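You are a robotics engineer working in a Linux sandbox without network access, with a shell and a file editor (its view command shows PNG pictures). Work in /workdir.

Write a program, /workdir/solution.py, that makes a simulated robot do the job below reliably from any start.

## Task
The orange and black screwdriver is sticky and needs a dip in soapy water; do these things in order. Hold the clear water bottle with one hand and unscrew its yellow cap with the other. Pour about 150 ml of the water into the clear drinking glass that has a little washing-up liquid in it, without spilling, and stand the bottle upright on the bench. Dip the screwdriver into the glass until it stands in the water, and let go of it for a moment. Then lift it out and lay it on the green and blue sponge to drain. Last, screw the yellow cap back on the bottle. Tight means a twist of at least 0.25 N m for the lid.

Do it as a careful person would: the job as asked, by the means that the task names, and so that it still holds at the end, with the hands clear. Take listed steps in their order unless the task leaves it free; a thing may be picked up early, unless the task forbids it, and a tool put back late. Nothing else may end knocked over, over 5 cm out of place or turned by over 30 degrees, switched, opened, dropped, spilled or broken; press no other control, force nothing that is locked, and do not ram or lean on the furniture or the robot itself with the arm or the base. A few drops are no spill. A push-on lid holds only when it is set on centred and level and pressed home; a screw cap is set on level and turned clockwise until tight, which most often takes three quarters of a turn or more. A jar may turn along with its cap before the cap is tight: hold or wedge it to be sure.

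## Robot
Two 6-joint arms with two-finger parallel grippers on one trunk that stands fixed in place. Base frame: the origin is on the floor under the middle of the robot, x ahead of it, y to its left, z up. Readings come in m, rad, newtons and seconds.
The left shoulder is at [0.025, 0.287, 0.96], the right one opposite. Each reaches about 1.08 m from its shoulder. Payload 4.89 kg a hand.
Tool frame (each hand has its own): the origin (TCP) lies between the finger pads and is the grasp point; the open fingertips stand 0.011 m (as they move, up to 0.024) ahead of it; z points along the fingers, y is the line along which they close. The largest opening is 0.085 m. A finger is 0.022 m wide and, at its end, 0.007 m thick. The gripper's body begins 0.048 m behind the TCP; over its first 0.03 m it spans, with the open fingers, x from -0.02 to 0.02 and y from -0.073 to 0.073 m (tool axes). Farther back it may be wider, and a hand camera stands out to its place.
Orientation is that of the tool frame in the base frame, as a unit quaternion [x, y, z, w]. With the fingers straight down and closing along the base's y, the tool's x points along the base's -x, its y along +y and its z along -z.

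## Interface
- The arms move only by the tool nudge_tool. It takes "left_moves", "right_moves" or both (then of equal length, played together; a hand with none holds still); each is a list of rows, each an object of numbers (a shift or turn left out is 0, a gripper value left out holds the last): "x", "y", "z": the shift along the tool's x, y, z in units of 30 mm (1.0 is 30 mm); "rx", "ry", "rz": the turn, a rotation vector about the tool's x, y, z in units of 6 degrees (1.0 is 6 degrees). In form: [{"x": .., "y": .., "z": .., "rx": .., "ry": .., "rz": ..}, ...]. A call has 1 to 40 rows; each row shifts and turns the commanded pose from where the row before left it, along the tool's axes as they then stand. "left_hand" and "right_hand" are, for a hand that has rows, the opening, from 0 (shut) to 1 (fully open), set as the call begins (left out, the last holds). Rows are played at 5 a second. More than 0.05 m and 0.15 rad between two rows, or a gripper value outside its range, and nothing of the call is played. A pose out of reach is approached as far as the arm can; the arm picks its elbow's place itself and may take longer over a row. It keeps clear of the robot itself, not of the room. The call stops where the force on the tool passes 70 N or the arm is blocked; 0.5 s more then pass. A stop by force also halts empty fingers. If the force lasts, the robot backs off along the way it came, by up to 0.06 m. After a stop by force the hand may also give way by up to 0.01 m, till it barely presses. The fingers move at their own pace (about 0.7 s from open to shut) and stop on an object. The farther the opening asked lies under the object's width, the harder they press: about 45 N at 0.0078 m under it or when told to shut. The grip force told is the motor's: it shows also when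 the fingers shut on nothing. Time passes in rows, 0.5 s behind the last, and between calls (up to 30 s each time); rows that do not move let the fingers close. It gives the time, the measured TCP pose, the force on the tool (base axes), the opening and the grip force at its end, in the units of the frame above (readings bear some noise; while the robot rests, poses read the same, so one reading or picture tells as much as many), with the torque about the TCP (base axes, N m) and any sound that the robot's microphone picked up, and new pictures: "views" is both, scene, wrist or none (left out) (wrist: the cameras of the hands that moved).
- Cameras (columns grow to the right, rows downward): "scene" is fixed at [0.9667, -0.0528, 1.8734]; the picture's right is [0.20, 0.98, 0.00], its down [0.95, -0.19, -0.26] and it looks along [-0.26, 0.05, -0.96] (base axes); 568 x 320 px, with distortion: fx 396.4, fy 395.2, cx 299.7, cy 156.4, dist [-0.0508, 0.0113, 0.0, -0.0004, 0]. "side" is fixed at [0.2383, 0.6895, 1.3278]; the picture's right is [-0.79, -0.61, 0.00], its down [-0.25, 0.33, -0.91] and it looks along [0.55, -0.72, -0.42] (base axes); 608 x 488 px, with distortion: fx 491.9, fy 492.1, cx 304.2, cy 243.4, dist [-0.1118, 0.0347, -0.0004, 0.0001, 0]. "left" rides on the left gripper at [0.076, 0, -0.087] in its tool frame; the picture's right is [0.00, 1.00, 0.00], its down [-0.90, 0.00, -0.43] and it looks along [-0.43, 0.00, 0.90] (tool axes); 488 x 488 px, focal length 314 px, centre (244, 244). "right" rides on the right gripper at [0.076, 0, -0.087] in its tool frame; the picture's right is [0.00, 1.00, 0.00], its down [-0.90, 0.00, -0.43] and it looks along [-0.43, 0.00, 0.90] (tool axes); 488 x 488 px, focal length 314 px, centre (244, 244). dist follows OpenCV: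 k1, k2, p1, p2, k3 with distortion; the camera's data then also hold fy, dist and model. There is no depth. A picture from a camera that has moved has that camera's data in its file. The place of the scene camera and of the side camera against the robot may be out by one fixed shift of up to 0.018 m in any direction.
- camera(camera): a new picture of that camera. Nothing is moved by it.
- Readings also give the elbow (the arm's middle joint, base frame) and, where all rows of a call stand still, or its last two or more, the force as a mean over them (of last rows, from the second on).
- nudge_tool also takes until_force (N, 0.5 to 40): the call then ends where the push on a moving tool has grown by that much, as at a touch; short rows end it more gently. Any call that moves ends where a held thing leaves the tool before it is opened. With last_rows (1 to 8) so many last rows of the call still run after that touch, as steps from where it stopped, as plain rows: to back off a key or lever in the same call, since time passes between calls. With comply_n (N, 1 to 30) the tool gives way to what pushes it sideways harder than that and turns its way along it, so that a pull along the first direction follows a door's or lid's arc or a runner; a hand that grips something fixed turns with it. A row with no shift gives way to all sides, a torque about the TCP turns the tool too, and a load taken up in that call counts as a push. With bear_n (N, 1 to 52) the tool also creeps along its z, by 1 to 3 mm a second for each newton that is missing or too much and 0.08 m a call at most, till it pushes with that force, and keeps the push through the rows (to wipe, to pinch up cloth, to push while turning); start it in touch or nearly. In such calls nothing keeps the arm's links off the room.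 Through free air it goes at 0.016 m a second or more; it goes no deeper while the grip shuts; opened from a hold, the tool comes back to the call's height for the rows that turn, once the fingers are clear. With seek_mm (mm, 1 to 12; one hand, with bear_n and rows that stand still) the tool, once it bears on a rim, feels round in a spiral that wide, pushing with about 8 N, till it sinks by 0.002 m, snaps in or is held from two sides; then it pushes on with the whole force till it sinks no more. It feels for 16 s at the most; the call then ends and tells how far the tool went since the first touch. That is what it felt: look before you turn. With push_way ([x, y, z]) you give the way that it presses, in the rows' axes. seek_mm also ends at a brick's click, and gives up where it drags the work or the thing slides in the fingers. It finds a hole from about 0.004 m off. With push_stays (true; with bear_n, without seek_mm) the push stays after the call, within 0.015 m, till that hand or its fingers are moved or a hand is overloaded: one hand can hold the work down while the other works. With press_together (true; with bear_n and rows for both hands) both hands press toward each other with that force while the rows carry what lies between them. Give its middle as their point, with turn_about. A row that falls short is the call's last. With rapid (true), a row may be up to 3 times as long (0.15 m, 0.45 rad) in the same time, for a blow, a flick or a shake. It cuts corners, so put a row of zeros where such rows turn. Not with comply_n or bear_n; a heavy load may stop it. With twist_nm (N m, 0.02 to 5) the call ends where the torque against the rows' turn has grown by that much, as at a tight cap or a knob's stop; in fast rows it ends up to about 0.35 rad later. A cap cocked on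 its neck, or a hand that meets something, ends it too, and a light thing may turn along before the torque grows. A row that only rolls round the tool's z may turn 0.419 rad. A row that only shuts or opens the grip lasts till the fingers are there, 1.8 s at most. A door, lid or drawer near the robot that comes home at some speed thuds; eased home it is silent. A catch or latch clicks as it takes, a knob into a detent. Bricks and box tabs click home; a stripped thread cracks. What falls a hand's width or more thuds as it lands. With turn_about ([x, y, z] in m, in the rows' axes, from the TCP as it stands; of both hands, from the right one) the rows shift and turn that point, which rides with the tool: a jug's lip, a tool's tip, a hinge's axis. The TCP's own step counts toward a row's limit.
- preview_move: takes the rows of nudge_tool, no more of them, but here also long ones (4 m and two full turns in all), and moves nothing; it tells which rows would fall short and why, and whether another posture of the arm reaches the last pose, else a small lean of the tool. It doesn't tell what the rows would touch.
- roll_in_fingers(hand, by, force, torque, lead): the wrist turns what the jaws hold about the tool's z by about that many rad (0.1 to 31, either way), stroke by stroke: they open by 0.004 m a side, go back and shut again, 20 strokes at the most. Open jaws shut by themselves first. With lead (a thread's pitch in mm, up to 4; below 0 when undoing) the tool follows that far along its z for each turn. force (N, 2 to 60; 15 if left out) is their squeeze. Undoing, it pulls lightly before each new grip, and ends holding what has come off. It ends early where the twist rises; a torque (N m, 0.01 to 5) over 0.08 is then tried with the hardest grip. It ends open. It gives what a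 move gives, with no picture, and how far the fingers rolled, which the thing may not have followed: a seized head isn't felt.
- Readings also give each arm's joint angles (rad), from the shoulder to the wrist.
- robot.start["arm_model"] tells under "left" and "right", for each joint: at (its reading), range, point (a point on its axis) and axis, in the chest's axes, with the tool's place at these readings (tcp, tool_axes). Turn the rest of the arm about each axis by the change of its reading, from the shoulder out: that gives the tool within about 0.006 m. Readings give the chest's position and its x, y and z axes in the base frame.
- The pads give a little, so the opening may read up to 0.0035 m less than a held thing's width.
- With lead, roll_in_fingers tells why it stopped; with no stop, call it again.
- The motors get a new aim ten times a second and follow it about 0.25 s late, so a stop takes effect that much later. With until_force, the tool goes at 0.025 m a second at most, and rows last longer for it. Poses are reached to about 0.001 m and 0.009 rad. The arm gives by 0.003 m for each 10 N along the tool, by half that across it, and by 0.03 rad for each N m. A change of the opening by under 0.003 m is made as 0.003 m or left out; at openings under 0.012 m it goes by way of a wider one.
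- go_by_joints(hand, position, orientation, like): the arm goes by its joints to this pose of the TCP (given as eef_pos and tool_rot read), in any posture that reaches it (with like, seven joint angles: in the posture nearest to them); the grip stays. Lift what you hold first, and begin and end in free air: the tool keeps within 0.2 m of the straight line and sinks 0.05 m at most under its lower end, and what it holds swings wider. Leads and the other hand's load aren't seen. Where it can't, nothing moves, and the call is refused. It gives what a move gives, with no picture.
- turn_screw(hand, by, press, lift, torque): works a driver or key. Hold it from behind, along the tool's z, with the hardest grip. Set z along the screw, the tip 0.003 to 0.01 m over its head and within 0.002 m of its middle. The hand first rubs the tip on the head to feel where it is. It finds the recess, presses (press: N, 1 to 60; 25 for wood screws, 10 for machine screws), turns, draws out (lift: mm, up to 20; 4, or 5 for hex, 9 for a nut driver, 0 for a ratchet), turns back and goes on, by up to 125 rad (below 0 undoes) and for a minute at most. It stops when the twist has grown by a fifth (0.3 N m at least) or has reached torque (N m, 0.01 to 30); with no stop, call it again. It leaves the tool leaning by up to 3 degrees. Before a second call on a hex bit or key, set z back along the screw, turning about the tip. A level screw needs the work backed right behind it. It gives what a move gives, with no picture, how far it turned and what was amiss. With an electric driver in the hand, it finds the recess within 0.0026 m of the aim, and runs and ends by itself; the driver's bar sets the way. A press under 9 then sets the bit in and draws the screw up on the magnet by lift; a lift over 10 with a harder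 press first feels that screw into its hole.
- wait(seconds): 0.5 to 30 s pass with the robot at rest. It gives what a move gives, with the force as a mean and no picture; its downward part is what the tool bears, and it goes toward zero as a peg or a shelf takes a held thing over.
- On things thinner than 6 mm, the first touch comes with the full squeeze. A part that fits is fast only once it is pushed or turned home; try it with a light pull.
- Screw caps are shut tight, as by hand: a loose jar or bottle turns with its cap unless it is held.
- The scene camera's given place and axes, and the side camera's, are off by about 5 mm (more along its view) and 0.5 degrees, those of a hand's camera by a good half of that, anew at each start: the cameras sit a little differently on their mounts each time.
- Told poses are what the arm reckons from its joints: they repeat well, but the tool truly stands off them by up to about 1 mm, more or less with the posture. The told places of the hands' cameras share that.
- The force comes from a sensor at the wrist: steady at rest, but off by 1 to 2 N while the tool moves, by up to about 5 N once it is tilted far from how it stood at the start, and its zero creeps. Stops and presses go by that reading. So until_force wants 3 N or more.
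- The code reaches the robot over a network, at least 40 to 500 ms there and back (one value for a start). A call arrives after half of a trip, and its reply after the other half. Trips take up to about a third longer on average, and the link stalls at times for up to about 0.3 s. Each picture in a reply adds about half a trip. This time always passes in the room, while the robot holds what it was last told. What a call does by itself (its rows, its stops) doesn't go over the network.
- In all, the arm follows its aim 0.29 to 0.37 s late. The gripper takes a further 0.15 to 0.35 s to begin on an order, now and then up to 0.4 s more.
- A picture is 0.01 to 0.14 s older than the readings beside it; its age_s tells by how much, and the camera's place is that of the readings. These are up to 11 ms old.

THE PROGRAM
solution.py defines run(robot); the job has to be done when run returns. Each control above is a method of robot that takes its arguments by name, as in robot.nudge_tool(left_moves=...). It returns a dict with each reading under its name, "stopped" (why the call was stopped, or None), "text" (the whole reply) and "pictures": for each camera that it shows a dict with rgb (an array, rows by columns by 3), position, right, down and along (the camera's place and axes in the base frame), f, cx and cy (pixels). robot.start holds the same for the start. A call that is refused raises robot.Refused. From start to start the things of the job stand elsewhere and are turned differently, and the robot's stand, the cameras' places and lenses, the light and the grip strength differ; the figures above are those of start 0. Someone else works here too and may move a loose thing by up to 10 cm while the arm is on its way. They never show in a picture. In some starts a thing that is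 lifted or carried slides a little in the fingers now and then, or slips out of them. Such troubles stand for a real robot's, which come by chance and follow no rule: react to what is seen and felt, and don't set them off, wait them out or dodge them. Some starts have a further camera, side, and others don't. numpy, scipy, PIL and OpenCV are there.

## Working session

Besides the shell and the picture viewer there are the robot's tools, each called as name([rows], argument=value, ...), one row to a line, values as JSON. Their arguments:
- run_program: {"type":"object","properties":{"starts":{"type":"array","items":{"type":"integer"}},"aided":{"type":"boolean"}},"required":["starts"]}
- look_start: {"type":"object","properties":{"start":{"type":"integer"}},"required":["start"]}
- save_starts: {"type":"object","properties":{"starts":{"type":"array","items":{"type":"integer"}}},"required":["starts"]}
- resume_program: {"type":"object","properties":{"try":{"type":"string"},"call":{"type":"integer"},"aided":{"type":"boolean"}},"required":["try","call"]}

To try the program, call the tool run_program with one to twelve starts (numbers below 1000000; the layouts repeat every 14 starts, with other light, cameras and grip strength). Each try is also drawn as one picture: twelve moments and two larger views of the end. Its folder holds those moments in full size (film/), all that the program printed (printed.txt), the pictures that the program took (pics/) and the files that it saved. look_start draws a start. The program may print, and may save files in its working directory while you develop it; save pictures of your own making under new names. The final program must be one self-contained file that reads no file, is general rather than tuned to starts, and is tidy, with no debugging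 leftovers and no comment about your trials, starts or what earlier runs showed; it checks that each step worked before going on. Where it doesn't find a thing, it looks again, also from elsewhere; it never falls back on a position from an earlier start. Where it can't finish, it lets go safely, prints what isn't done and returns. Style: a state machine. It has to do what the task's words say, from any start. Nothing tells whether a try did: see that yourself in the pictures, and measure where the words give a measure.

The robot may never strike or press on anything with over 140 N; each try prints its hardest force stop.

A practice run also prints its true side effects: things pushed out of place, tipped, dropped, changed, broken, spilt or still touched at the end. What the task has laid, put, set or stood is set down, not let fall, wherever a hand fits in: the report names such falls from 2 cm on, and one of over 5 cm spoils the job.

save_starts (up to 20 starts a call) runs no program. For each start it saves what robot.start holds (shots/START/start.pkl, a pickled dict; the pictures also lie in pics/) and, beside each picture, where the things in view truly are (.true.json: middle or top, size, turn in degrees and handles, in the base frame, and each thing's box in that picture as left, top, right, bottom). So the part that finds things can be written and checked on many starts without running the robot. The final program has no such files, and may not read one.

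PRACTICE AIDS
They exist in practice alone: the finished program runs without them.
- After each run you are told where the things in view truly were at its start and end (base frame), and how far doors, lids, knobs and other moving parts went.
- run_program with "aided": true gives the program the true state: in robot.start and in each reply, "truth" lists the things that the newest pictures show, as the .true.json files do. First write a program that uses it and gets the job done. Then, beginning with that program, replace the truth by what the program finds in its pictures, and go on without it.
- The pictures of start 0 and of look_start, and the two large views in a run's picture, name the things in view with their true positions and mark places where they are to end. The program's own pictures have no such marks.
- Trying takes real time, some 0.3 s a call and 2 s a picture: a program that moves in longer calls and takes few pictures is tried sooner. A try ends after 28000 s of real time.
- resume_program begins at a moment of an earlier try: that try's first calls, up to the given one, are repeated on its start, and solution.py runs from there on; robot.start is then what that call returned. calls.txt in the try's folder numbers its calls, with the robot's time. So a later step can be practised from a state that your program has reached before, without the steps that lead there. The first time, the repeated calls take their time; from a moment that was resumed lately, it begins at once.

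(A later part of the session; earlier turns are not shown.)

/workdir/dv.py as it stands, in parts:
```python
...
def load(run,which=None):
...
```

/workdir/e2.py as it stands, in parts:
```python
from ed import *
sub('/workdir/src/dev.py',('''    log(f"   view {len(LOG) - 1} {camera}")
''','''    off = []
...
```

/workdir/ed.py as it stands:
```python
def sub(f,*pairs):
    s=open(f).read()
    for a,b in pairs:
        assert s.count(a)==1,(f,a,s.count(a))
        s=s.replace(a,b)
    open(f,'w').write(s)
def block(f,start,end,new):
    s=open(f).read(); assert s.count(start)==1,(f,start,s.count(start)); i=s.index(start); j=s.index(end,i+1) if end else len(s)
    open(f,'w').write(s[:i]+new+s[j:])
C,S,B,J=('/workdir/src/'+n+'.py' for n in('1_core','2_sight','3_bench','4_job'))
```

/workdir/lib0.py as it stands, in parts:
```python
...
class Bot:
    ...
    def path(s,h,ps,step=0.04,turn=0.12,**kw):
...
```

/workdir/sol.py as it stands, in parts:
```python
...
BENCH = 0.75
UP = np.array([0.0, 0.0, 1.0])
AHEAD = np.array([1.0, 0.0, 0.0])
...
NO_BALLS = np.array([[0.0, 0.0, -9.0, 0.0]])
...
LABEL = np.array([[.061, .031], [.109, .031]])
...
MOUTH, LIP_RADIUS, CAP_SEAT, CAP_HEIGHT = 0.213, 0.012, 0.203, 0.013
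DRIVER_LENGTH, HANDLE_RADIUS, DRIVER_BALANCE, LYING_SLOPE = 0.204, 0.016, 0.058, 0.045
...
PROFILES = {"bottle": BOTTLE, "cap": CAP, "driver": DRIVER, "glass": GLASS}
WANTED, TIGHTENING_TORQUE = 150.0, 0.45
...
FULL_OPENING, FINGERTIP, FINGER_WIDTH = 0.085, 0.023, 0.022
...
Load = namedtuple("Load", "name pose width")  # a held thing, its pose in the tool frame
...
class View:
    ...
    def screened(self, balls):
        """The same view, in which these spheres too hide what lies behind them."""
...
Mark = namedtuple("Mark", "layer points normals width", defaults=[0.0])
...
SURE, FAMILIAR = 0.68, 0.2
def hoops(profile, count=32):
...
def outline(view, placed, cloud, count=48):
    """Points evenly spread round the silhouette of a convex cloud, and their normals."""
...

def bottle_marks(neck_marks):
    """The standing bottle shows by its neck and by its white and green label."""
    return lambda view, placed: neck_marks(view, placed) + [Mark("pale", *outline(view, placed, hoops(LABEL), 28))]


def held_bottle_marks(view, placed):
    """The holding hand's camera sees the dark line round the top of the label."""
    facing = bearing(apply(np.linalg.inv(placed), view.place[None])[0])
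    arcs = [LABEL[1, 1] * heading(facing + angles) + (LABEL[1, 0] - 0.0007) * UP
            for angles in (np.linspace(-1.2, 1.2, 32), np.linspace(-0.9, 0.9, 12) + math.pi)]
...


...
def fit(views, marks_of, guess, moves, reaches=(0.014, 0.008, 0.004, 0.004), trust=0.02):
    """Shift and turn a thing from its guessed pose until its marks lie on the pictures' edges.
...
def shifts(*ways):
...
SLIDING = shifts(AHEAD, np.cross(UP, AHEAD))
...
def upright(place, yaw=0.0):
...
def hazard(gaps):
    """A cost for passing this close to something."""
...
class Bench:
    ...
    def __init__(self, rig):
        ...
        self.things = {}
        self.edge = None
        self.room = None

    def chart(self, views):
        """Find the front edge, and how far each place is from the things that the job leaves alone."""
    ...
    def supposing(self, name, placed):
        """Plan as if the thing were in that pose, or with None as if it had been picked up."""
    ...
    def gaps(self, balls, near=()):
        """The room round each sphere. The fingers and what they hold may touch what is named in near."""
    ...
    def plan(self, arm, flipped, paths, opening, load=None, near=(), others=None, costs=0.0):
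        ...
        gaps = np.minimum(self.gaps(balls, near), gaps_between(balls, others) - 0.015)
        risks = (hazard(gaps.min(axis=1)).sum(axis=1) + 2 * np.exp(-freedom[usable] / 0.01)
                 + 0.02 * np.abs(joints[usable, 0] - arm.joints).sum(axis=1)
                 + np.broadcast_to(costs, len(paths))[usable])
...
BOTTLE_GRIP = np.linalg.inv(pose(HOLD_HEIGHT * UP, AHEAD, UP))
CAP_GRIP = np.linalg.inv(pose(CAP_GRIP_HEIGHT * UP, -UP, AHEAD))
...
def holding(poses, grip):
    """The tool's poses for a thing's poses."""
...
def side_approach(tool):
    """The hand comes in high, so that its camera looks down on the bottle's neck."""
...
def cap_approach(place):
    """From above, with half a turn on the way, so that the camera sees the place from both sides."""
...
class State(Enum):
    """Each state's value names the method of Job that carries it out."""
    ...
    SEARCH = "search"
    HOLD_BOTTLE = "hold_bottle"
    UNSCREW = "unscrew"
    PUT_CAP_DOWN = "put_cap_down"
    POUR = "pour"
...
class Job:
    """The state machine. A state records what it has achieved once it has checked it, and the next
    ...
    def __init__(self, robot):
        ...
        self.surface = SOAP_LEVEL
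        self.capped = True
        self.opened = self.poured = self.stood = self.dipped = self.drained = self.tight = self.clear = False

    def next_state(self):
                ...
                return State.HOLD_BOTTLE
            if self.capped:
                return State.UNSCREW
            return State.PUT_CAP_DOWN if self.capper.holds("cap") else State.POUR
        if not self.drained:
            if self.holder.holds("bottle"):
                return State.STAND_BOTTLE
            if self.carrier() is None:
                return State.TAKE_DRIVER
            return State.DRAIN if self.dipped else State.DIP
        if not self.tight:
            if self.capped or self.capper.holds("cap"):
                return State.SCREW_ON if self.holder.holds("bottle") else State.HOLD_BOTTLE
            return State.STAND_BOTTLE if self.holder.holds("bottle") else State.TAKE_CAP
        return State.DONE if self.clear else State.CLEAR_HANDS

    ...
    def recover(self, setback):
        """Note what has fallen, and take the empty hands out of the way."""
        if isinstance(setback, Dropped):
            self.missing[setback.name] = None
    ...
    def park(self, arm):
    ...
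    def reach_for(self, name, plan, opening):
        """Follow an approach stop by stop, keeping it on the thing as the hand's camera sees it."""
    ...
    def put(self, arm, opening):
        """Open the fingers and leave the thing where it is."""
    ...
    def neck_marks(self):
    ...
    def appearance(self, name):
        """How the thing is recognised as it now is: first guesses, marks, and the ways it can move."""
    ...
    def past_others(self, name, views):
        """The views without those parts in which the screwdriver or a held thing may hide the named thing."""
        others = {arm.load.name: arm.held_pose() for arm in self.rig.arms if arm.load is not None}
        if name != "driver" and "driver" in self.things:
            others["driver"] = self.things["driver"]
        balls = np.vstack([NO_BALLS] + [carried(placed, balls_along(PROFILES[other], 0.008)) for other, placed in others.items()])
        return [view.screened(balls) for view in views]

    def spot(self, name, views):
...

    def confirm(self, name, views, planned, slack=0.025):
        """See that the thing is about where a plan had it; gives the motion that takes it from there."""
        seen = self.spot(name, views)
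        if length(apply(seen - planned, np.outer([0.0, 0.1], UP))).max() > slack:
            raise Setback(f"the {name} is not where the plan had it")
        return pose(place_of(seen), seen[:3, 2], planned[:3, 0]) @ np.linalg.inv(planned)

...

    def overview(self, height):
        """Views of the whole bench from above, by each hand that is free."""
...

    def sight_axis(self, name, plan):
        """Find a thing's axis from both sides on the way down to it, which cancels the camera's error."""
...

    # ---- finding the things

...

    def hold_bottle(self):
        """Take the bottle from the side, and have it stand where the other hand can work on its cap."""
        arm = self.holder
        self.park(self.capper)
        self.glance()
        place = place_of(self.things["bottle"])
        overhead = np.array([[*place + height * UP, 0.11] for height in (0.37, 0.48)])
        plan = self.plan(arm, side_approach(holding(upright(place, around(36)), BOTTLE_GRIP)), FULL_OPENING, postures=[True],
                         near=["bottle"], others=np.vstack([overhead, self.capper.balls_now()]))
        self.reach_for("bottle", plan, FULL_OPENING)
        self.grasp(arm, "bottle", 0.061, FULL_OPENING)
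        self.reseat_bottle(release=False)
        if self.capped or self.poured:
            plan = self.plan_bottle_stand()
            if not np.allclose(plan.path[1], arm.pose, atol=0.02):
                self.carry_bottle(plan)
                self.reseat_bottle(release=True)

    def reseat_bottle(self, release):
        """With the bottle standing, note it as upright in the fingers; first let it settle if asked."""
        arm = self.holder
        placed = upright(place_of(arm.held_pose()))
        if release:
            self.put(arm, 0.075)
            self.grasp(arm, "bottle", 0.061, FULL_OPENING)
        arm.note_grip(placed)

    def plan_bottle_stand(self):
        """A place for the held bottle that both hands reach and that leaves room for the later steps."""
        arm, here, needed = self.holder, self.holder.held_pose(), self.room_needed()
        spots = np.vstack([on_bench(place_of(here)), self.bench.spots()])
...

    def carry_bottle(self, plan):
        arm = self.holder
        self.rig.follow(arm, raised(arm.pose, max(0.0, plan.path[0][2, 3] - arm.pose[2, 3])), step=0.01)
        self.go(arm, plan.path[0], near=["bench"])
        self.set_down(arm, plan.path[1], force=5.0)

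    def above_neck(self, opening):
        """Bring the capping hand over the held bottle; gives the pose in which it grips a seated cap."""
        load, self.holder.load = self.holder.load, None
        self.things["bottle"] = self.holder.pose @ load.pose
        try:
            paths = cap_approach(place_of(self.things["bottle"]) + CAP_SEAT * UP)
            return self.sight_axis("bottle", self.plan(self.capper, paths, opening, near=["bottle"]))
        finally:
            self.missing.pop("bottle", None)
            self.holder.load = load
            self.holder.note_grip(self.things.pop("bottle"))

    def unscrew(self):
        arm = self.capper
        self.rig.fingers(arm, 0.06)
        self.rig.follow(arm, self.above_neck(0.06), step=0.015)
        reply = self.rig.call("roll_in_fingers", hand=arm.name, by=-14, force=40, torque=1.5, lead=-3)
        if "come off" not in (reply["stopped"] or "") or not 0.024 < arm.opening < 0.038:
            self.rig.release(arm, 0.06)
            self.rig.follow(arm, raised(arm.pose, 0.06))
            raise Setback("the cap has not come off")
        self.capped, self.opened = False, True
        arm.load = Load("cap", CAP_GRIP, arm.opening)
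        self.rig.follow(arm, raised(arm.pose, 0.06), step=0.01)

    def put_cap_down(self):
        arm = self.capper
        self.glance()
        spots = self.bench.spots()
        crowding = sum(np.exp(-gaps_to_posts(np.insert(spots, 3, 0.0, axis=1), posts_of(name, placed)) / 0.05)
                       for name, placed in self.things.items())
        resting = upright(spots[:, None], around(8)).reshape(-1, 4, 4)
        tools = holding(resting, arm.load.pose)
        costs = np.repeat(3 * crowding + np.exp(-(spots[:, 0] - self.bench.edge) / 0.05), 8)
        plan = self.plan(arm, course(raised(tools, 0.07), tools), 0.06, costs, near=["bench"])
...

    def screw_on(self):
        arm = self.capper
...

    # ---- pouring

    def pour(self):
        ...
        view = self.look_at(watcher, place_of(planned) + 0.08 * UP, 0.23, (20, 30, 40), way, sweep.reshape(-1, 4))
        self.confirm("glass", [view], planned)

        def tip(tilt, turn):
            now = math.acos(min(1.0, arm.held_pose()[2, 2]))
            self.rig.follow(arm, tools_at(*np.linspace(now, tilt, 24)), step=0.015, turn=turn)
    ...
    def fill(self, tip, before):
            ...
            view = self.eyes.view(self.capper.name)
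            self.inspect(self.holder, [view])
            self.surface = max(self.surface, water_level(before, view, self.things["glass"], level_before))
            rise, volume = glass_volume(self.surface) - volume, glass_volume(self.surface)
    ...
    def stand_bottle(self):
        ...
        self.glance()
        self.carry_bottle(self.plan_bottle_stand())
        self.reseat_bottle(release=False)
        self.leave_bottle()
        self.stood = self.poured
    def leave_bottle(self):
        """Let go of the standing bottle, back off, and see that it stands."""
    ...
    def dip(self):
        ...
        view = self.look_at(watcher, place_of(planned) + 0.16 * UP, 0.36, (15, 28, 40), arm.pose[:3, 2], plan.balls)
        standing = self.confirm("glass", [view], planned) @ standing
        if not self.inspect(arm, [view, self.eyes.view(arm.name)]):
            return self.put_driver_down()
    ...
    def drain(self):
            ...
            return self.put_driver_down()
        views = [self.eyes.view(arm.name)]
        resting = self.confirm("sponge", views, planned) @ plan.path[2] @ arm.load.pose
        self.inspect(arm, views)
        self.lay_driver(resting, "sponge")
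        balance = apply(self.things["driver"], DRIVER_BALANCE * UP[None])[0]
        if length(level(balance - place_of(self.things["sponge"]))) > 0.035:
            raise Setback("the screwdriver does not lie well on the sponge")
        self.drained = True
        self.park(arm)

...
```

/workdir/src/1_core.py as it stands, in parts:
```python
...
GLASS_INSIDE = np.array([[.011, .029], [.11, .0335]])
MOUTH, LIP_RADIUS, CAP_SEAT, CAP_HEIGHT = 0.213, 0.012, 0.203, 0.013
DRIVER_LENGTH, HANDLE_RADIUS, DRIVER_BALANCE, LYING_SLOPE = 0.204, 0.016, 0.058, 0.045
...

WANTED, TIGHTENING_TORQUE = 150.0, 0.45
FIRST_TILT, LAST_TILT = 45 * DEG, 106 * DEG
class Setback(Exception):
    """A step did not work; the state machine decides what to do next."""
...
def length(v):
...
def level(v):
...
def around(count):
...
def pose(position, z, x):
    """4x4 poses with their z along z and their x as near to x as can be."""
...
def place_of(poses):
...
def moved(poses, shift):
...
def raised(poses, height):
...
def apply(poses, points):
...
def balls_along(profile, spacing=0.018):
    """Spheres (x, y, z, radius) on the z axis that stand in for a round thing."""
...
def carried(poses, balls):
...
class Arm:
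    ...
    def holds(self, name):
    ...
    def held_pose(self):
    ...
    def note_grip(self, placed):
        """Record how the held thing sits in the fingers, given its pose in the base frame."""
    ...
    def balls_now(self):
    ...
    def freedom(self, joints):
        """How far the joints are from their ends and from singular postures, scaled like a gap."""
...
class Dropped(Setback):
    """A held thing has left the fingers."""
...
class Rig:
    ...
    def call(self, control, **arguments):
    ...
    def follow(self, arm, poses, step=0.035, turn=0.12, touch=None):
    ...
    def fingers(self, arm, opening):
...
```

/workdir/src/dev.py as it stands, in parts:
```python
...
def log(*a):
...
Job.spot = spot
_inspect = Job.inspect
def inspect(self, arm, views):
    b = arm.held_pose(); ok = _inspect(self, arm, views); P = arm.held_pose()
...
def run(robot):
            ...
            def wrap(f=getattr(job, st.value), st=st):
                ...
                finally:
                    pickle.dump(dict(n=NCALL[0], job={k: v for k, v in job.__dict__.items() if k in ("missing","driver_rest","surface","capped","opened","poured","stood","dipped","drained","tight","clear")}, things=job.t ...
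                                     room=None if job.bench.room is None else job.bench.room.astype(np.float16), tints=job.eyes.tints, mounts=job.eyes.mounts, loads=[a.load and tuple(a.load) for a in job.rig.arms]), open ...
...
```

```bash
cd /workdir && cat corpus.py dv.py sm.py lg.py t_fake.py; ls runs | tail -40
```

```text
"""cases(runs): every spot() call of aided runs, as (run, name, [(View,meta)])"""
from dv import *
import re
def calls(r):
    out=[]; pend=[]; fresh=True
    for l in open(r+'/log.txt').read().split('\n'):
        w=l.split()
        if not w: continue
        if w[0]=='view':
            if fresh: pend=[]
            pend.append(int(w[1])); fresh=False
        elif w[0]=='spot': out.append((w[1],list(pend))); fresh=True
        elif 'is not to be seen' in l: out.append((w[2],list(pend))); fresh=True
        elif w[0]!='locate': fresh=True
    return out
def stub(m):
    j=Job.__new__(Job); j.things=dict(m['things']); j.surface=m['surface']; j.capped=m['capped']; j.driver_rest=m['rest']; j.missing={}
    class Rg: pass
    j.rig=Rg(); j.rig.arms=[]
    for (P,o,l),n in zip(m['arms'],('left','right')):
        a=Arm.__new__(Arm); a.name=n; a.pose=P; a.opening=o; a.load=l and Load(*l); j.rig.arms.append(a)
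    j.holder,j.capper=j.rig.arms
    return j
MID = {"bottle": 0.1065, "glass": 0.055, "driver": 0.102, "sponge": 0.016, "cap": 0.0065}
def true_of(name,ms):
    for m in ms[::-1]:
        if KEY[name] in m['truth']: return m['truth'][KEY[name]]
def tpose(name,t):
    if name=='driver':
        c=np.array(t['centre']); a=unit(c-np.array(t['handles'][0])); return axis_pose(c-0.102*a,a)
    return true_pose(name,t)
def err(name,P,t): return (place_of(P)+MID[name]*P[:3,2]-t['centre'])*1000
def cases(runs,names=None):
    for r in runs:
        C=[c for c in calls(r) if names is None or c[0] in names]; need=sorted({i for c in C for i in c[1]})
        V={m['i']:(v,m) for v,m in load(r,need)}
        for name,idx in C:
            vs=[V[i] for i in idx if V[i][1]['camera']!='scene']
            t=true_of(name,[m for v,m in vs])
            if t and name in vs[-1][1]['things']: yield r,name,vs,t
"""offline helpers: load(run) -> list of (View, meta); overlay(view, marks, pose)"""
from sol import *
import pickle,glob,sys,time
from mont import mont
from t_col import truth
np.set_printoptions(precision=3,suppress=True,linewidth=200)
KEY = {"bottle": "water bottle", "glass": "drinking glass", "driver": "cross screwdriver", "sponge": "sponge", "cap": "lid"}
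def metas(run): return pickle.load(open(run+'/views.pkl','rb'))
def load(run,which=None):
    L=metas(run); fs=[f for f in sorted(glob.glob(run+'/pics/*.png')) if not f.split('/')[-1].startswith('000')]
    fs=fs[len(fs)-len(L):]
    def pic(i): return dict(L[i]['cam'],rgb=cv2.imread(fs[i])[...,::-1].copy(),name=L[i]['camera'])
    def told(m): return pose(*(np.array(m['cam'][k]) for k in("position","along","right")))
    eyes=Eyes(None)
    if 'mounts' in L[-1]: eyes.mounts=L[-1]['mounts']
    else:
        for k,c in enumerate(('left','right')):
            idx=[i for i,m in enumerate(L) if m['camera']==c][:2]
            eyes.mounts[c]=np.linalg.inv(L[idx[0]]['arms'][k][0])@told(L[idx[0]])
            eyes.tints[c]=L[idx[0]]['tint']; eyes.calibrate(c,[View(pic(i),told(L[i]),L[i]['tint'],NO_BALLS) for i in idx])
    out=[]
    for i,(m,f) in enumerate(zip(L,fs)):
        if which is not None and i not in which: continue
        c=m['camera']; assert c in f,(i,f)
        m['i']=i; m['file']=f
        P=m['arms'][c=='right'][0]@eyes.mounts[c] if c in('left','right') else eyes.mounts.get(c,told(m))
        out.append((View(pic(i),P,m['tint'],m['screens']),m))
    return out
def true_pose(name,t):
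    c=np.array(t['centre'])
    if name=='driver':
        a=heading(t['yaw']*DEG)
        if t.get('tilt',0)>3: a=unit(c-np.array(t['handles'][0]))
        return axis_pose(c-0.102*a,a)
    if name=='sponge':
        k=np.array(t['corners']); e=[level(k[(i+1)%4]-k[i]) for i in range(4)]; return upright(c,bearing(max(e,key=length)))
    return upright(c)
def overlay(v,marks,P,size=260,half=0.075,centre=None,layer=None):
    c=place_of(P)+0.05*P[:3,2] if centre is None else centre
    uv=v.project(c[None])[0]; k=size/(2*half*v.scale(c))
    M=np.array([[k,0,size/2-k*uv[0]],[0,k,size/2-k*uv[1]]])
    src=v.camera['rgb'][...,::-1] if layer is None else cv2.cvtColor((v.layers[layer].clip(0,1)*255).astype(np.uint8),cv2.COLOR_GRAY2BGR)
    im=cv2.warpAffine(np.ascontiguousarray(src),M,(size,size),flags=cv2.INTER_CUBIC)
    if layer is None: im=cv2.convertScaleAbs(im,alpha=1.4)
    for m in (marks(v,P) if marks else []):
        seen=v.sees(apply(P,m.points)); off,st=trace(v,P,m,0.003)
        for p,s,o,g,n in zip(v.project(apply(P,m.points)),seen,off,st,m.normals):
            q=(M@np.append(p,1)); col=(255,0,0) if not s else (0,255,0) if g>0.4 else (0,255,255) if g>0.15 else (0,0,255)
            cv2.circle(im,(int(q[0]*8),int(q[1]*8)),8,col,-1,cv2.LINE_AA,3)
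    return im
def survey_run(st): return glob.glob(f'runs/00[89]_start{st}')[0]
def why(bench,arm,flipped,paths,opening,load=None,near=(),others=None,n=4):
    q=arm.solve(paths,flipped); fr=arm.freedom(q).min(1); jm=np.abs(np.diff(q,axis=1)).max(axis=(1,2),initial=0); u=np.flatnonzero((fr>0)&(jm<1.8))
    print(f'  why {arm.name} flipped={flipped}: {len(paths)} paths, {np.isfinite(fr).sum()} reachable, {len(u)} usable')
    if not len(u): return
    B=arm.balls(q[u],opening,load); others=bench.rig.other(arm).balls_now() if others is None else others
    G={'other':gaps_between(B,others)-0.015}; th=bench.things; room=bench.room
    bench.things={}; G['clutter/bench']=bench.gaps(B,near); bench.things=th
    for k,P in th.items():
        g=gaps_to_posts(B,posts_of(k,P))
        if k in near: g[...,FIRST_PAD:]=1
        G[k]=g
    A=np.stack(list(G.values()),1); w=A.reshape(len(u),-1).min(1)
    for i in np.argsort(-w)[:n]:
        o,k,b=np.unravel_index(A[i].argmin(),A[i].shape); print(f'    cand {u[i]} gap {w[i]:.3f} {list(G)[o]} key {k} ball {b} at {B[i,k,b]} free {fr[u[i]]:.3f} z {paths[u[i],-1,:3,2].round(2)}')
"""sm.py runs... : states, setbacks, belief errors"""
import sys,re
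for r in sys.argv[1:]:
    print('==',r); st=''; last=None
    for l in open(r+'/log.txt').read().split('\n'):
        if re.fullmatch('[A-Z_]+',l): st=l
        k=[(m[0],[int(float(x)/4) for x in m[1].split()]) for m in re.findall(r'OFF ([\w ]+) \[(.*?)\]',l)]
        show='setback' in l or 'moved' in l and 'spot' not in l and 'inspect' not in l or 'TEXT' in l or 'Error' in l or (k and k!=last) or 'roll_in' in l and st=='SCREW_ON' or 'left the tool' in l
        if k: last=k
        if show: print(' ',st,re.sub(r' +',' ',re.sub(r"\{'by.*?\}",'',l)).replace('. ',' ').replace('.]',']').replace('[ ','[')[:190])
"""lg.py run STATE[:k] ... : compact log of those states"""
import sys,re
L=open(sys.argv[1]+'/log.txt').read().split('\n'); want=sys.argv[2:]; on=False; seen={}
for l in L:
    if re.fullmatch('[A-Z_]+',l):
        seen[l]=seen.get(l,0)+1; on=l in want or f'{l}:{seen[l]}' in want
    if on and not l.startswith(' after'):
        l=re.sub(r"nudge_tool (\w)\w+ \{'\w+': (\d+)(.*?)\}",r"\1 \2r\3",l); l=re.sub(r' +',' ',l).replace("'",'').replace('[ ','[').replace(' ]',']')
        print(l[:170])
"""kinematic dry run: t_fake.py [-v] [-p seed] layouts..."""
import sol,io,contextlib,traceback
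from dv import *
class Refused(Exception): pass
class Fake:
    Refused=Refused
    def __init__(s,st):
        s.start=pickle.load(open(f'shots/{st}/start.pkl','rb')); s.arms={h:Arm(h,s.start) for h in('left','right')}; s.t=0; s.width=0; s.mingap=(9,''); s.job=None
    def reply(s,stopped=None):
        r={'stopped':stopped}
        for h,a in s.arms.items():
            r.update({h+'_eef_pos':place_of(a.pose),h+'_tool_rot':Rotation.from_matrix(a.pose[:3,:3]).as_quat(),h+'_joint angles':np.insert(a.joints,2,0),h+'_grip_width':a.opening,h+'_wrist_force':[0,0,0],h+'_ft_torque':[0,0,0]})
        return r
    def nudge_tool(s,**k):
        for h,a in s.arms.items():
            if h+'_hand' in k: a.opening=k[h+'_hand']*0.085 or s.width
            rows=k.get(h+'_moves',[]); assert len(rows)<=40
            for r in rows:
                d=np.array([r.get(n,0) for n in 'xyz'])*0.03; w=np.array([r.get('r'+n,0) for n in 'xyz'])*6*DEG
                assert length(d)<=0.05 and length(w)<=0.15,(d,w)
                D=np.eye(4); D[:3,:3]=Rotation.from_rotvec(w).as_matrix(); D[:3,3]=d
                q=a.solve(a.pose@D,a.flipped)
                if not np.isfinite(q).all() or np.abs(q-a.joints).max()>1 or (q<a.limits[:,0]).any() or (q>a.limits[:,1]).any(): return s.reply()
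                a.pose=a.pose@D; a.joints=q; s.t+=0.2
        s.t+=0.8
        return s.reply()
    def wait(s,seconds): s.t+=seconds; return s.reply()
    def go_by_joints(s,hand,position,orientation,like):
        a=s.arms[hand]; a.joints=np.delete(like,2); a.flipped=a.joints[4]<0; a.pose=a.frames(a.joints)[0]; s.t+=6; return s.reply()
    def roll_in_fingers(s,hand,by,**k):
        s.arms[hand].opening=0.0316; return s.reply('it has come off')
class V: pass
class J(Job):
    def survey(s):
        for a in s.rig.arms: s.park(a)
        S=pickle.load(open(sorted(glob.glob(survey_run(s.st)+'/state*.pkl'))[-1],'rb')); T=truth(s.st)
        s.things.update(S['things']); s.bench.chart([v for v,m in load(survey_run(s.st))[-5:-1]])
        for n in s.things: s.things[n]=true_pose(n,T[KEY[n]])
        s.things['driver']=moved(s.things['driver'],(BENCH+HANDLE_RADIUS-s.things['driver'][2,3])*UP)
        if s.seed:
            rng=np.random.default_rng(s.seed*100+s.st); n=list(s.things)[(s.seed+s.st)%4]; P=s.things.pop(n)
            for _ in range(200):
                Q=moved(P,heading(rng.uniform(0,7))*rng.uniform(0.05,0.1)); po=posts_of(n,Q); b=po.copy(); b[:,2]=BENCH+0.005; b=b[:6] if n=='driver' else b
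                if s.bench.gaps(np.vstack([b]*1)+[0,0,0.0,0],['bench']).min()>-9 and min(gaps_to_posts(b,posts_of(m,R)).min() for m,R in s.things.items())>0.025 and b[:,0].min()>s.bench.edge+0.03 and np.abs(b[:,1]+0.02).max()<0.6:
                    cells=(b[:,:3]-GRID[0,0])/VOXEL
                    if (ndimage.map_coordinates(s.bench.room,cells.T,order=1,mode='nearest')-b[:,3]).min()>0.01: P=Q; break
            s.things[n]=P; s.note=f'{n}->{place_of(P)[:2].round(2)}'
    def glance(s): pass
    def spot(s,n,views):
        if n=='driver' and s.driver_rest=='glass':
            a=s.things[n][:3,2]; l=-unit(level(a)); ax=-math.cos(24*DEG)*UP-math.sin(24*DEG)*l
            if a[2]<-0.95: s.things[n]=axis_pose(place_of(s.things['glass'])+GLASS_FLOOR*UP-0.024*l-DRIVER_LENGTH*ax,ax)
        return s.things[n]
    def inspect(s,*a,**k): return True
    def grasp(s,arm,name,width,opening): s.rig.robot.width=width; return super().grasp(arm,name,width,opening)
    def set_down(s,arm,goal,way=-UP,force=4): s.rig.follow(arm,goal)
def one(st,seed,verbose):
    f=Fake(st); j=J(f); j.st=st; j.seed=seed; j.note=''
    j.eyes.view=lambda c:V(); j.eyes.correct=lambda *a:None
    sol.water_level=lambda b,a,g,k:(j.surface if j.holder.held_pose()[2,2]>0.33 else j.surface+0.0105)
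    risks=[]; op=Bench.plan
    og=j.go
    def go(arm,goal,flipped=None,near=()):
        og(arm,goal,flipped,near)
        if verbose: print(f'   go {arm.name} {"F" if arm.flipped else "P"}',place_of(goal),'z',goal[:3,2].round(2),'x',goal[:3,0].round(2))
    j.go=go
    opl=j.plan
    def plan(*a,**k):
        try: p=opl(*a,**k)
        except Setback:
            if verbose and not getattr(j,'told',0):
                j.told=1; print('  why',{n:place_of(P)[:2] for n,P in j.things.items()})
                for fl in (False,True): why(j.bench,a[0],fl,a[1],a[2],a[0].load,k.get('near',()),k.get('others'))
            raise
        risks.append(f'{j.next_state().name[:4]}{p.risk:.1f}'); return p
    j.plan=plan
    opt=j.plan_transfer
    def pt(rest,goal):
        t=opt(rest,goal)
        if j.next_state() is State.TAKE_DRIVER: risks.append(f'[{goal[:2]} '+(f'{t.pick.arm.name[0]}{"F" if t.pick.flipped else "P"} b{math.degrees(math.asin(t.grip[2,2])):.0f}{"+" if t.grip[0,2]>0 else "-"} {t.pick.risk:.1f}+{t.place.risk:.1f}]' if t else 'None]'))
        return t
    j.plan_transfer=pt
    out=io.StringIO(); t0=time.time()
    with contextlib.redirect_stdout(sys.stdout if verbose else out):
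        try: j.run()
        except Exception: print('setback',traceback.format_exc()[-900:])
    L=out.getvalue().split('\n')
    print(st,j.note,'OK' if j.clear else 'FAIL',f't{f.t:.0f} cpu{time.time()-t0:.0f}',' '.join(risks),*[f'\n    {L[i-1]} {l}' for i,l in enumerate(L) if 'setback' in l or 'Error' in l or 'File' in l][:6])
if __name__=='__main__':
    a=sys.argv[1:]; v='-v' in a; a=[x for x in a if x!='-v']; seed=0
    if a and a[0]=='-p': seed=int(a[1]); a=a[2:]
    for st in map(int,a or range(14)): one(st,seed,v)
007_start5
007_start6
007_start8
008_start0
008_start1
008_start2
008_start3
009_start10
009_start11
009_start12
009_start13
009_start4
009_start5
009_start6
009_start7
009_start8
009_start9
010_start10
010_start12
010_start2
010_start9
011_start10
011_start12
011_start2
011_start9
012_start100
012_start101
012_start102
012_start103
012_start104
012_start105
012_start106
012_start107
013_start101
014_start101
015_start101
016_start101
017_start101
018_start101
019_start101
```

```bash
cd /workdir && grep -h "inspect cap" runs/012_*/log.txt | cut -c1-200; grep -h -A1 "roll_in" runs/012_start101/log.txt | cut -c1-300; python3 lg.py runs/012_start101 SCREW_ON; cat x_cap.py | tail -40
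```

```text
   inspect cap True moved [-1.4  0.   4.3] deg 0.0 before err [-0.5  0.2 -5.6] tilt 1 after err [-2.   0.2 -1.3] tilt 1
   inspect cap True moved [0. 0. 0.] deg 0.0 before err [-1.1  0.9  0.2] tilt 0 after err [-1.1  0.9  0.2] tilt 0
   inspect cap True moved [0. 0. 0.] deg 0.0 before err [-0.8 -0.9  0.3] tilt 0 after err [-0.8 -0.9  0.3] tilt 0
   inspect cap True moved [0. 0. 0.] deg 0.0 before err [-0.7  0.7 -0.7] tilt 0 after err [-0.7  0.7 -0.7] tilt 0
   inspect cap True moved [0. 0. 0.] deg 0.0 before err [-0.8 -0.2 -2.1] tilt 0 after err [-0.8 -0.2 -2.1] tilt 0
   inspect cap True moved [0. 0. 0.] deg 0.0 before err [-1.2  1.2 -0.2] tilt 0 after err [-1.2  1.2 -0.2] tilt 0
   inspect cap True moved [0. 0. 0.] deg 0.0 before err [-1.8  0.9 -0.4] tilt 0 after err [-1.8  0.9 -0.4] tilt 0
   #29 t=89.6 roll_in_fingers right {'by': -14, 'force': 40, 'torque': 1.5, 'lead': -3} [0.6742 0.114  0.9857] F [-0.7 -0.4  0.9] w 0.0317 it has come off its thread and is still held
       {'fingers rolled': -6.283, 'strokes': 3} [0.02, -0.13, 0.0] [-0.22, -0.38, -0.38] [1.8, 1.3, -3.4]
--
   #217 t=493.9 roll_in_fingers right {'by': 14, 'force': 40, 'torque': 0.45, 'lead': 3} [ 0.673  -0.3212  0.9778] F [-0.1  1.8  1.4] w 0.0464 the twist at the wrist rose to the torque asked for
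       {'fingers rolled': 4.119, 'strokes': 3} [-0.31, -0.04, 0.02] [-0.37, -0.16, -0.07] [0.3, -0.9, -2.2]
SCREW_ON
 #210 t=463.7 r 14r [0.6718 -0.3199 1.0373] F [-0.4 0.3 1.7] w 0.0311 
 view 55 right
 locate q [0.88]
 spot bottle [0.6734 -0.3216 0.75] moved [1.3 -1.7 -0.] err [0.4 -1.6 -0.5] tilt 0
 #212 t=469.6 r 25r [0.6733 -0.3214 1.0376] F [-0.2 0.6 1.6] w 0.0311 
 view 56 right
 locate q [0.81]
 spot bottle [0.6717 -0.3203 0.75] moved [-1.7 1.3 0.] err [-0.3 0.7 -0.5] tilt 0
 view 57 right
 inspect cap True moved [0. 0. 0.] deg 0.0 before err [-1.1 0.9 0.2] tilt 0 after err [-1.1 0.9 0.2] tilt 0
 #215 t=472.1 r 8r, until_force: 5.0 [0.6729 -0.3214 1.0027] F [0. 0.3 1.6] w 0.0311 
 #216 t=475.5 r 23r, until_force: 4.0 [0.6724 -0.3208 0.9805] F [-1. 0.8 2.6] w 0.0311 stopped in row 14 (right hand): the force on the tool changed by as much as was ask
 #217 t=493.9 roll_in_fingers right {by: 14, force: 40, torque: 0.45, lead: 3} [0.673 -0.3212 0.9778] F [-0.1 1.8 1.4] w 0.0464 the twist at the wrist rose to the torque 
 {fingers rolled: 4.119, strokes: 3} [-0.31, -0.04, 0.02] [-0.37, -0.16, -0.07] [0.3, -0.9, -2.2]
 #218 t=495.2 r 1r, right_hand: 0.7058823529411764 [0.673 -0.3212 0.9778] F [0. 1.7 1.5] w 0.0605 
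 #219 t=497.2 r 7r [0.6726 -0.3212 1.038] F [-1.3 0.5 1.1] w 0.0605 
import numpy as np
def run(robot):
    def show(tag,r): print(tag,np.round(r['right_eef_pos'],4),'F',r['right_wrist_force'],'w',r['right_grip_width'],r['stopped'] or '',r.get('fingers rolled',''),r.get('strokes',''))
    def lid():
        t={x['name']:x for x in robot.camera(camera='right')['truth']}; print('   lid',t.get('lid'),'bottle',t['water bottle']['centre'])
    robot.nudge_tool(right_moves=[{'x':DX/30,'y':DY/30,'ry':TILT/6}]); lid()
    r=robot.nudge_tool(right_moves=[{'z':2/30}]*23,until_force=4); show('touch',r); lid()
    if SEEK:
        r=robot.nudge_tool(right_moves=[{"x":0}]*3,bear_n=8,seek_mm=SEEK); show("seek",r); print([l for l in r["text"].split("\n") if not l.startswith(("left_","right_","chest"))]); lid()
    if FREE:
        r=robot.nudge_tool(right_moves=[{'x':0}],right_hand=0.55); lid()
    r=robot.roll_in_fingers(hand='right',by=14,force=40,torque=0.45,lead=3); show('roll',r); lid()
```

```bash
cd /workdir && cp -r src src_bak_0400 && python3 - <<'EOF'
from ed import *
block(S,'def bottle_marks(neck_marks):','def held_bottle_marks','''def bottle_marks(neck_marks):
    """The standing bottle shows by its neck, backed up by its white and green label."""
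    def marks(view, placed):
        neck = neck_marks(view, placed)
        return neck and neck + [Mark("pale", *outline(view, placed, hoops(LABEL), 28))]
    return marks


''')
sub(B,('''        self.edge = None
        self.room = None
''','''        self.edge = None
        self.room = None
        self.failures = [np.eye(4)]  # tool poses at which a step has gone wrong
'''),
('''        risks = (hazard(gaps.min(axis=1)).sum(axis=1) + 2 * np.exp(-freedom[usable] / 0.01)
''','''        from_failures = np.abs((paths[usable, :, None] - self.failures) * [1, 1, 1, 6]).max(axis=(3, 4))
        risks = (hazard(gaps.min(axis=1)).sum(axis=1) + 2 * np.exp(-freedom[usable] / 0.01)
                 + 1.5 * (from_failures < 0.3).any(axis=(1, 2))
'''))
sub(J,('''    HOLD_BOTTLE = "hold_bottle"
''','''    HOLD_BOTTLE = "hold_bottle"
    STEADY_BOTTLE = "steady_bottle"
'''),
('''        self.capped = True
        self.opened = self.poured = self.stood = self.dipped = self.drained = self.tight = self.clear = False
''','''        self.capped, self.jammed, self.turned = True, False, 0.0
        self.steady = False  # the held bottle stands where the other hand can work on its cap
        self.opened = self.poured = self.stood = self.dipped = self.tight = self.clear = False

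    @property
    def drained(self):
        """Whether the dipped screwdriver lies with its balance well inside the sponge."""
        if not (self.dipped and self.driver_rest == "sponge" and "driver" in self.things):
            return False
        balance = apply(self.things["driver"], DRIVER_BALANCE * UP[None])[0]
        return length(level(balance - place_of(self.things["sponge"]))) < 0.035
'''),
('''            if self.capped:
                return State.UNSCREW
''','''            if self.capped:
                return State.UNSCREW if self.steady else State.STEADY_BOTTLE
'''),
('''            if self.capped or self.capper.holds("cap"):
                return State.SCREW_ON if self.holder.holds("bottle") else State.HOLD_BOTTLE
            return State.STAND_BOTTLE if self.holder.holds("bottle") else State.TAKE_CAP
''','''            if not (self.capped or self.capper.holds("cap")):
                return State.STAND_BOTTLE if self.holder.holds("bottle") else State.TAKE_CAP
            if not self.holder.holds("bottle"):
                return State.HOLD_BOTTLE
            if not self.steady:
                return State.STEADY_BOTTLE
            return State.UNSCREW if self.jammed else State.SCREW_ON
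'''),
('''        """Note what has fallen, and take the empty hands out of the way."""
''','''        """Note what has fallen and which poses have failed, and take the empty hands out of the way."""
        self.bench.failures += [arm.pose for arm in self.rig.arms]
'''),
('''        others = {arm.load.name: arm.held_pose() for arm in self.rig.arms if arm.load is not None}
        if name != "driver" and "driver" in self.things:
            others["driver"] = self.things["driver"]
        balls = np.vstack([NO_BALLS] + [carried(placed, balls_along(PROFILES[other], 0.008)) for other, placed in others.items()])
        return [view.screened(balls) for view in views]
''','''        others = {arm.load.name: arm.held_pose() for arm in self.rig.arms if arm.load is not None}
        others.setdefault("driver", self.things.get("driver"))
        balls = [carried(placed, balls_along(PROFILES[other], 0.008))
                 for other, placed in others.items() if other != name and placed is not None]
        return [view.screened(np.vstack([NO_BALLS, *balls])) for view in views]
'''),
('''    def confirm(self, name, views, planned, slack=0.025):
        """See that the thing is about where a plan had it; gives the motion that takes it from there."""
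        seen = self.spot(name, views)
        if length(apply(seen - planned, np.outer([0.0, 0.1], UP))).max() > slack:
            raise Setback(f"the {name} is not where the plan had it")
''','''    def confirm(self, name, views, planned, noise=0.0):
        """See that the thing is about where a plan had it; gives the motion that takes it from there."""
        seen = self.spot(name, views)
        distance = length(apply(seen - planned, np.outer([0.0, 0.1], UP))).max()
        if distance > 0.025:
            raise Setback(f"the {name} is not where the plan had it")
        if distance < noise:
            seen = self.things[name] = planned
'''),
('''        standing = self.confirm("glass", [view], planned) @ standing
''','''        standing = self.confirm("glass", [view], planned, noise=0.008) @ standing
'''),
('''        balance = apply(self.things["driver"], DRIVER_BALANCE * UP[None])[0]
        if length(level(balance - place_of(self.things["sponge"]))) > 0.035:
            raise Setback("the screwdriver does not lie well on the sponge")
        self.drained = True
''','''        if not self.drained:
            raise Setback("the screwdriver does not lie well on the sponge")
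'''),
)
block(J,'    def inspect(self, arm, views):','    def overview','''    def inspect(self, arm, views=()):
        """Update how the held thing sits in the fingers, where it may have slid or swung; tells if it was seen."""
        views = [*views, self.eyes.view(arm.name)]
        name, (ahead, across, along) = arm.load.name, arm.pose[:3, :3].T
        placed = arm.held_pose()
        marks = held_bottle_marks if name == "bottle" else self.appearance(name)[1]
        moves, slides, angles = shifts(ahead, along), np.array([ahead, -ahead, along, -along]) * 0.012, [0.0]
        if name == "driver":
            swing = 10 * np.concatenate([np.cross(across, place_of(placed - arm.pose)), across])
            moves = np.vstack([shifts(ahead, 0.5 * along), swing])
            slides, angles = np.outer([0.0, -0.018, 0.018], placed[:3, 2]), [0.0, -0.25, 0.25, -0.5, 0.5]
        sighting = fit(views, marks, placed, moves)
        if sighting.quality < SURE:
            for slide, angle in itertools.product(slides, angles):
                slip = pose(np.zeros(3), np.array([math.sin(angle), 0.0, math.cos(angle)]), AHEAD)
                other = fit(views, marks, moved(arm.pose @ slip @ arm.load.pose, slide), moves)
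                sighting = max(sighting, other, key=lambda each: each.quality)
        seen = sighting.quality > SURE - 0.1
        if seen and (name == "driver" or length(place_of(sighting.pose - placed)) > 0.003):
            arm.note_grip(sighting.pose)
        return seen

''')
block(J,'    def sight_axis(self, name, plan):','    # ---- finding the things','')
block(J,'    def hold_bottle(self):','    def plan_bottle_stand','''    def hold_bottle(self):
        """Take the bottle from the side, leaving the room over it to the other hand."""
        arm = self.holder
        self.park(self.capper)
        self.glance()
        place = place_of(self.things["bottle"])
        overhead = np.array([[*place + height * UP, 0.11] for height in (0.37, 0.48)])
        paths = side_approach(holding(upright(place, around(36)), BOTTLE_GRIP))
        plan = self.plan(arm, paths, FULL_OPENING, postures=[True], near=["bottle"],
                         others=np.vstack([overhead, self.capper.balls_now()]))
        self.reach_for("bottle", plan, FULL_OPENING)
        self.grasp_bottle()

    def grasp_bottle(self):
        arm, self.steady = self.holder, False
        self.grasp(arm, "bottle", 0.061, FULL_OPENING)
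        arm.note_grip(upright(place_of(arm.held_pose())))

    def steady_bottle(self):
        """Have the held bottle stand where the other hand can work on its cap."""
        arm = self.holder
        self.park(self.capper)
        plan = self.plan_bottle_stand()
        if not np.allclose(plan.path[1], arm.pose, atol=0.02):
            self.carry_bottle(plan)
            self.put(arm, 0.075)
            self.grasp_bottle()
        self.steady = True

''')
block(J,'    def carry_bottle(self, plan):','    def put_cap_down','''    def carry_bottle(self, plan):
        arm = self.holder
        standing = plan.path[1] @ arm.load.pose
        self.rig.follow(arm, raised(arm.pose, max(0.0, plan.path[0][2, 3] - arm.pose[2, 3])), step=0.01)
        self.go(arm, plan.path[0], near=["bench"])
        self.inspect(arm)
        self.set_down(arm, holding(standing, arm.load.pose), force=5.0)
        arm.note_grip(upright(place_of(arm.held_pose())))

    def above_neck(self):
        """Bring the capping hand over the held bottle; gives the pose in which it grips a seated cap.

        The neck is sighted from opposite sides, which cancels the camera's error.
        """
        arm, holder, planned = self.capper, self.holder, self.holder.held_pose()
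        if arm.load is None:
            self.rig.fingers(arm, 0.06)
        with self.bench.supposing("bottle", planned):
            plan = self.plan(arm, cap_approach(place_of(planned) + CAP_SEAT * UP), 0.06, near=["bottle"],
                             others=holder.balls(holder.joints, holder.opening, None))
        self.go(arm, plan.path[0], plan.flipped)
        first = self.sight_neck()
        self.rig.follow(arm, moved(plan.path[:3], place_of(first - planned)), turn=0.14)
        second = self.sight_neck()
        if length(place_of(second - first)) > 0.008:
            raise Setback("the two sightings of the neck do not agree")
        holder.note_grip(upright(place_of(first + second) / 2))
        return moved(plan.path[-1], place_of(holder.held_pose() - planned))

    def sight_neck(self):
        views = self.past_others("bottle", [self.eyes.view(self.capper.name)])
        found = locate(views, self.appearance("bottle")[0], self.neck_marks(), SLIDING, self.holder.held_pose())
        if found is None or length(place_of(found - self.holder.held_pose())) > 0.03:
            raise Setback("the neck of the bottle is not to be seen")
        return found

    def unscrew(self):
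        arm = self.capper
        self.rig.follow(arm, self.above_neck(), step=0.015)
        reply = self.rig.call("roll_in_fingers", hand=arm.name, by=-14, force=40, torque=1.5, lead=-3)
        if "come off" not in (reply["stopped"] or "") or not 0.024 < arm.opening < 0.038:
            self.rig.release(arm, 0.06)
            self.rig.follow(arm, raised(arm.pose, 0.06))
            raise Setback("the cap has not come off")
        self.capped, self.jammed, self.turned, self.opened = False, False, 0.0, True
        arm.load = Load("cap", CAP_GRIP, arm.opening)
        self.rig.follow(arm, raised(arm.pose, 0.06), step=0.01)

''')
block(J,'    def screw_on(self):','    # ---- pouring','''    def seat_cap(self, seated):
        """Set the held cap on the start of the thread and let it settle there."""
        arm = self.capper
        self.inspect(arm)
        slide = place_of(arm.held_pose() - arm.pose @ CAP_GRIP)
        if length(slide) > 0.008 or slide[2] > 0.004:
            self.put_cap_down()
            raise Setback("the cap has slid in the fingers")

        def on_thread():
            return abs(arm.held_pose()[2, 3] - BENCH - CAP_SEAT - THREAD_RISE) < 0.003

        self.set_down(arm, moved(seated, 2 * THREAD_RISE * UP - slide))
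        if not on_thread():
            self.rig.call("nudge_tool", **{arm.name + "_moves": [{"x": 0}] * 3}, bear_n=8, seek_mm=4)
        if not on_thread():
            self.rig.follow(arm, raised(arm.pose, 0.06), step=0.01)
            self.put_cap_down()
            raise Setback("the cap has not sunk onto the thread")
        self.rig.release(arm, 0.05)
        self.capped = True
        self.rig.follow(arm, moved(arm.pose, slide))

    def screw_on(self):
        arm, seated = self.capper, self.above_neck()
        if arm.holds("cap"):
            self.seat_cap(seated)
        else:
            self.rig.follow(arm, seated, step=0.015)
        reply = self.rig.call("roll_in_fingers", hand=arm.name, by=14, force=40, torque=TIGHTENING_TORQUE, lead=3)
        self.turned += reply["fingers rolled"]
        self.rig.release(arm, 0.06)
        self.rig.follow(arm, raised(arm.pose, 0.06), step=0.015)
        if "shut on nothing" in (reply["stopped"] or ""):
            self.capped, self.turned = False, 0.0
            raise Dropped("cap")
        if "rose to the torque" not in (reply["stopped"] or ""):
            raise Setback("the cap is not tight yet")
        self.jammed = self.turned < LEAST_TURN
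        if self.jammed:
            raise Setback("the cap has jammed before it was home")
        self.tight = True

''')
sub(C,('MOUTH, LIP_RADIUS, CAP_SEAT, CAP_HEIGHT = 0.213, 0.012, 0.203, 0.013','MOUTH, LIP_RADIUS, CAP_SEAT, CAP_HEIGHT, THREAD_RISE = 0.213, 0.012, 0.203, 0.013, 0.0025'),
 ('WANTED, TIGHTENING_TORQUE = 150.0, 0.45','WANTED, TIGHTENING_TORQUE, LEAST_TURN = 150.0, 0.45, 3.0'))
sub(J,('''        self.confirm("glass", [view], planned)

        def tip''','''        self.confirm("glass", [view], planned)
        self.inspect(arm)

        def tip'''),
('''            self.inspect(self.holder, [view])
''','''            self.inspect(self.holder)
'''),
('''        self.carry_bottle(self.plan_bottle_stand())
        self.reseat_bottle(release=False)
''','''        self.carry_bottle(self.plan_bottle_stand())
'''),
('''        if not self.inspect(arm, [view, self.eyes.view(arm.name)]):''','''        if not self.inspect(arm, [view]):'''),
('''        views = [self.eyes.view(arm.name)]
        resting = self.confirm("sponge", views, planned) @ plan.path[2] @ arm.load.pose
        self.inspect(arm, views)
''','''        resting = plan.path[2] @ arm.load.pose
        self.inspect(arm)
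        resting = self.confirm("sponge", [self.eyes.view(arm.name)], planned) @ resting
'''),
('''        if self.holder.holds("bottle"):
            self.leave_bottle()
        self.clear = True
''','''        if self.holder.holds("bottle"):
            self.leave_bottle()
        self.clear = True
        self.glance()
        self.confirm("driver", [self.eyes.view("scene")], self.things["driver"], noise=0.012)
'''))
D='/workdir/src/dev.py'
sub(D,('def inspect(self, arm, views):','def inspect(self, arm, views=()):'),
 ('"drained","tight"','"jammed","turned","steady","tight"'),
 ('_inspect = Job.inspect','''_neck = Job.sight_neck
def sight_neck(self):
    P = _neck(self); log("   neck", error("bottle", P)); return P
Job.sight_neck = sight_neck
_inspect = Job.inspect'''))
sub('t_fake.py',('''    def inspect(s,*a,**k): return True
''','''    def inspect(s,*a,**k): return True
    def sight_neck(s): return s.holder.held_pose()
'''),("return s.reply('it has come off')","return dict(s.reply('it has come off rose to the torque'),**{'fingers rolled':4.2})"))
EOF
python3 build.py dev && (for i in 0 1 2 3; do python3 t_fake.py $i $((i+4)) > v/f$i.txt 2>&1 & done; wait; cat v/f[0-3].txt | cut -c1-220)
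```

```text
0  OK t319 cpu14 HOLD0.6 UNSC0.1 PUT_0.3 POUR2.2 POUR0.2 [gl rP b0- 0.2+0.2] DIP0.1 [sp lP b25+ 0.8+0.4] TAKE0.0 HOLD0.6 SCRE0.1
4  OK t306 cpu16 HOLD0.7 UNSC0.1 PUT_0.3 POUR1.8 POUR0.8 [gl rP b0+ 0.3+0.1] DIP0.4 [sp lP b0+ 0.7+0.3] TAKE0.0 HOLD0.6 SCRE0.5
1  OK t328 cpu18 HOLD0.8 UNSC0.1 PUT_0.3 POUR1.6 POUR0.4 [gl rP b0+ 0.3+0.1] DIP0.3 [sp rP b25- 0.4+0.4] TAKE0.2 HOLD0.3 SCRE0.1
5  OK t318 cpu13 HOLD0.6 UNSC0.1 PUT_0.3 POUR2.2 POUR0.2 [gl rP b0+ 0.3+0.1] DIP0.3 [sp lP b25+ 1.1+0.3] TAKE0.1 HOLD0.6 SCRE0.1
2  OK t310 cpu19 HOLD0.7 UNSC0.4 PUT_0.2 POUR1.5 POUR0.1 [gl rP b0- 0.2+0.2] DIP0.4 [sp rP b25- 0.4+0.3] TAKE0.1 HOLD0.6 SCRE0.3
6  OK t322 cpu14 HOLD0.7 UNSC0.1 PUT_0.2 POUR1.7 POUR0.4 [gl rP b0+ 0.2+0.1] DIP0.5 [sp lP b0+ 0.6+0.4] TAKE0.3 HOLD0.7 SCRE0.1
3  OK t317 cpu16 HOLD0.6 UNSC0.1 PUT_0.2 POUR2.1 POUR0.8 [gl rP b0+ 0.3+0.1] DIP0.5 [sp lP b0+ 0.3+0.2] TAKE0.1 HOLD0.7 SCRE0.1
7  OK t327 cpu16 HOLD0.6 UNSC0.1 PUT_0.2 POUR1.8 POUR0.8 [gl rP b0+ 0.3+0.1] DIP0.5 [sp lP b0+ 0.3+0.2] TAKE0.1 HOLD0.7 SCRE0.1
```

```bash
cd /workdir && python3 - <<'EOF'
from ed import *
sub(J,('''        if not (self.dipped and self.driver_rest == "sponge" and "driver" in self.things):
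''','''        if not self.dipped or self.driver_rest != "sponge" or "driver" not in self.things or "driver" in self.missing:
'''))
EOF
python3 build.py dev
```

```text
(no output)
```

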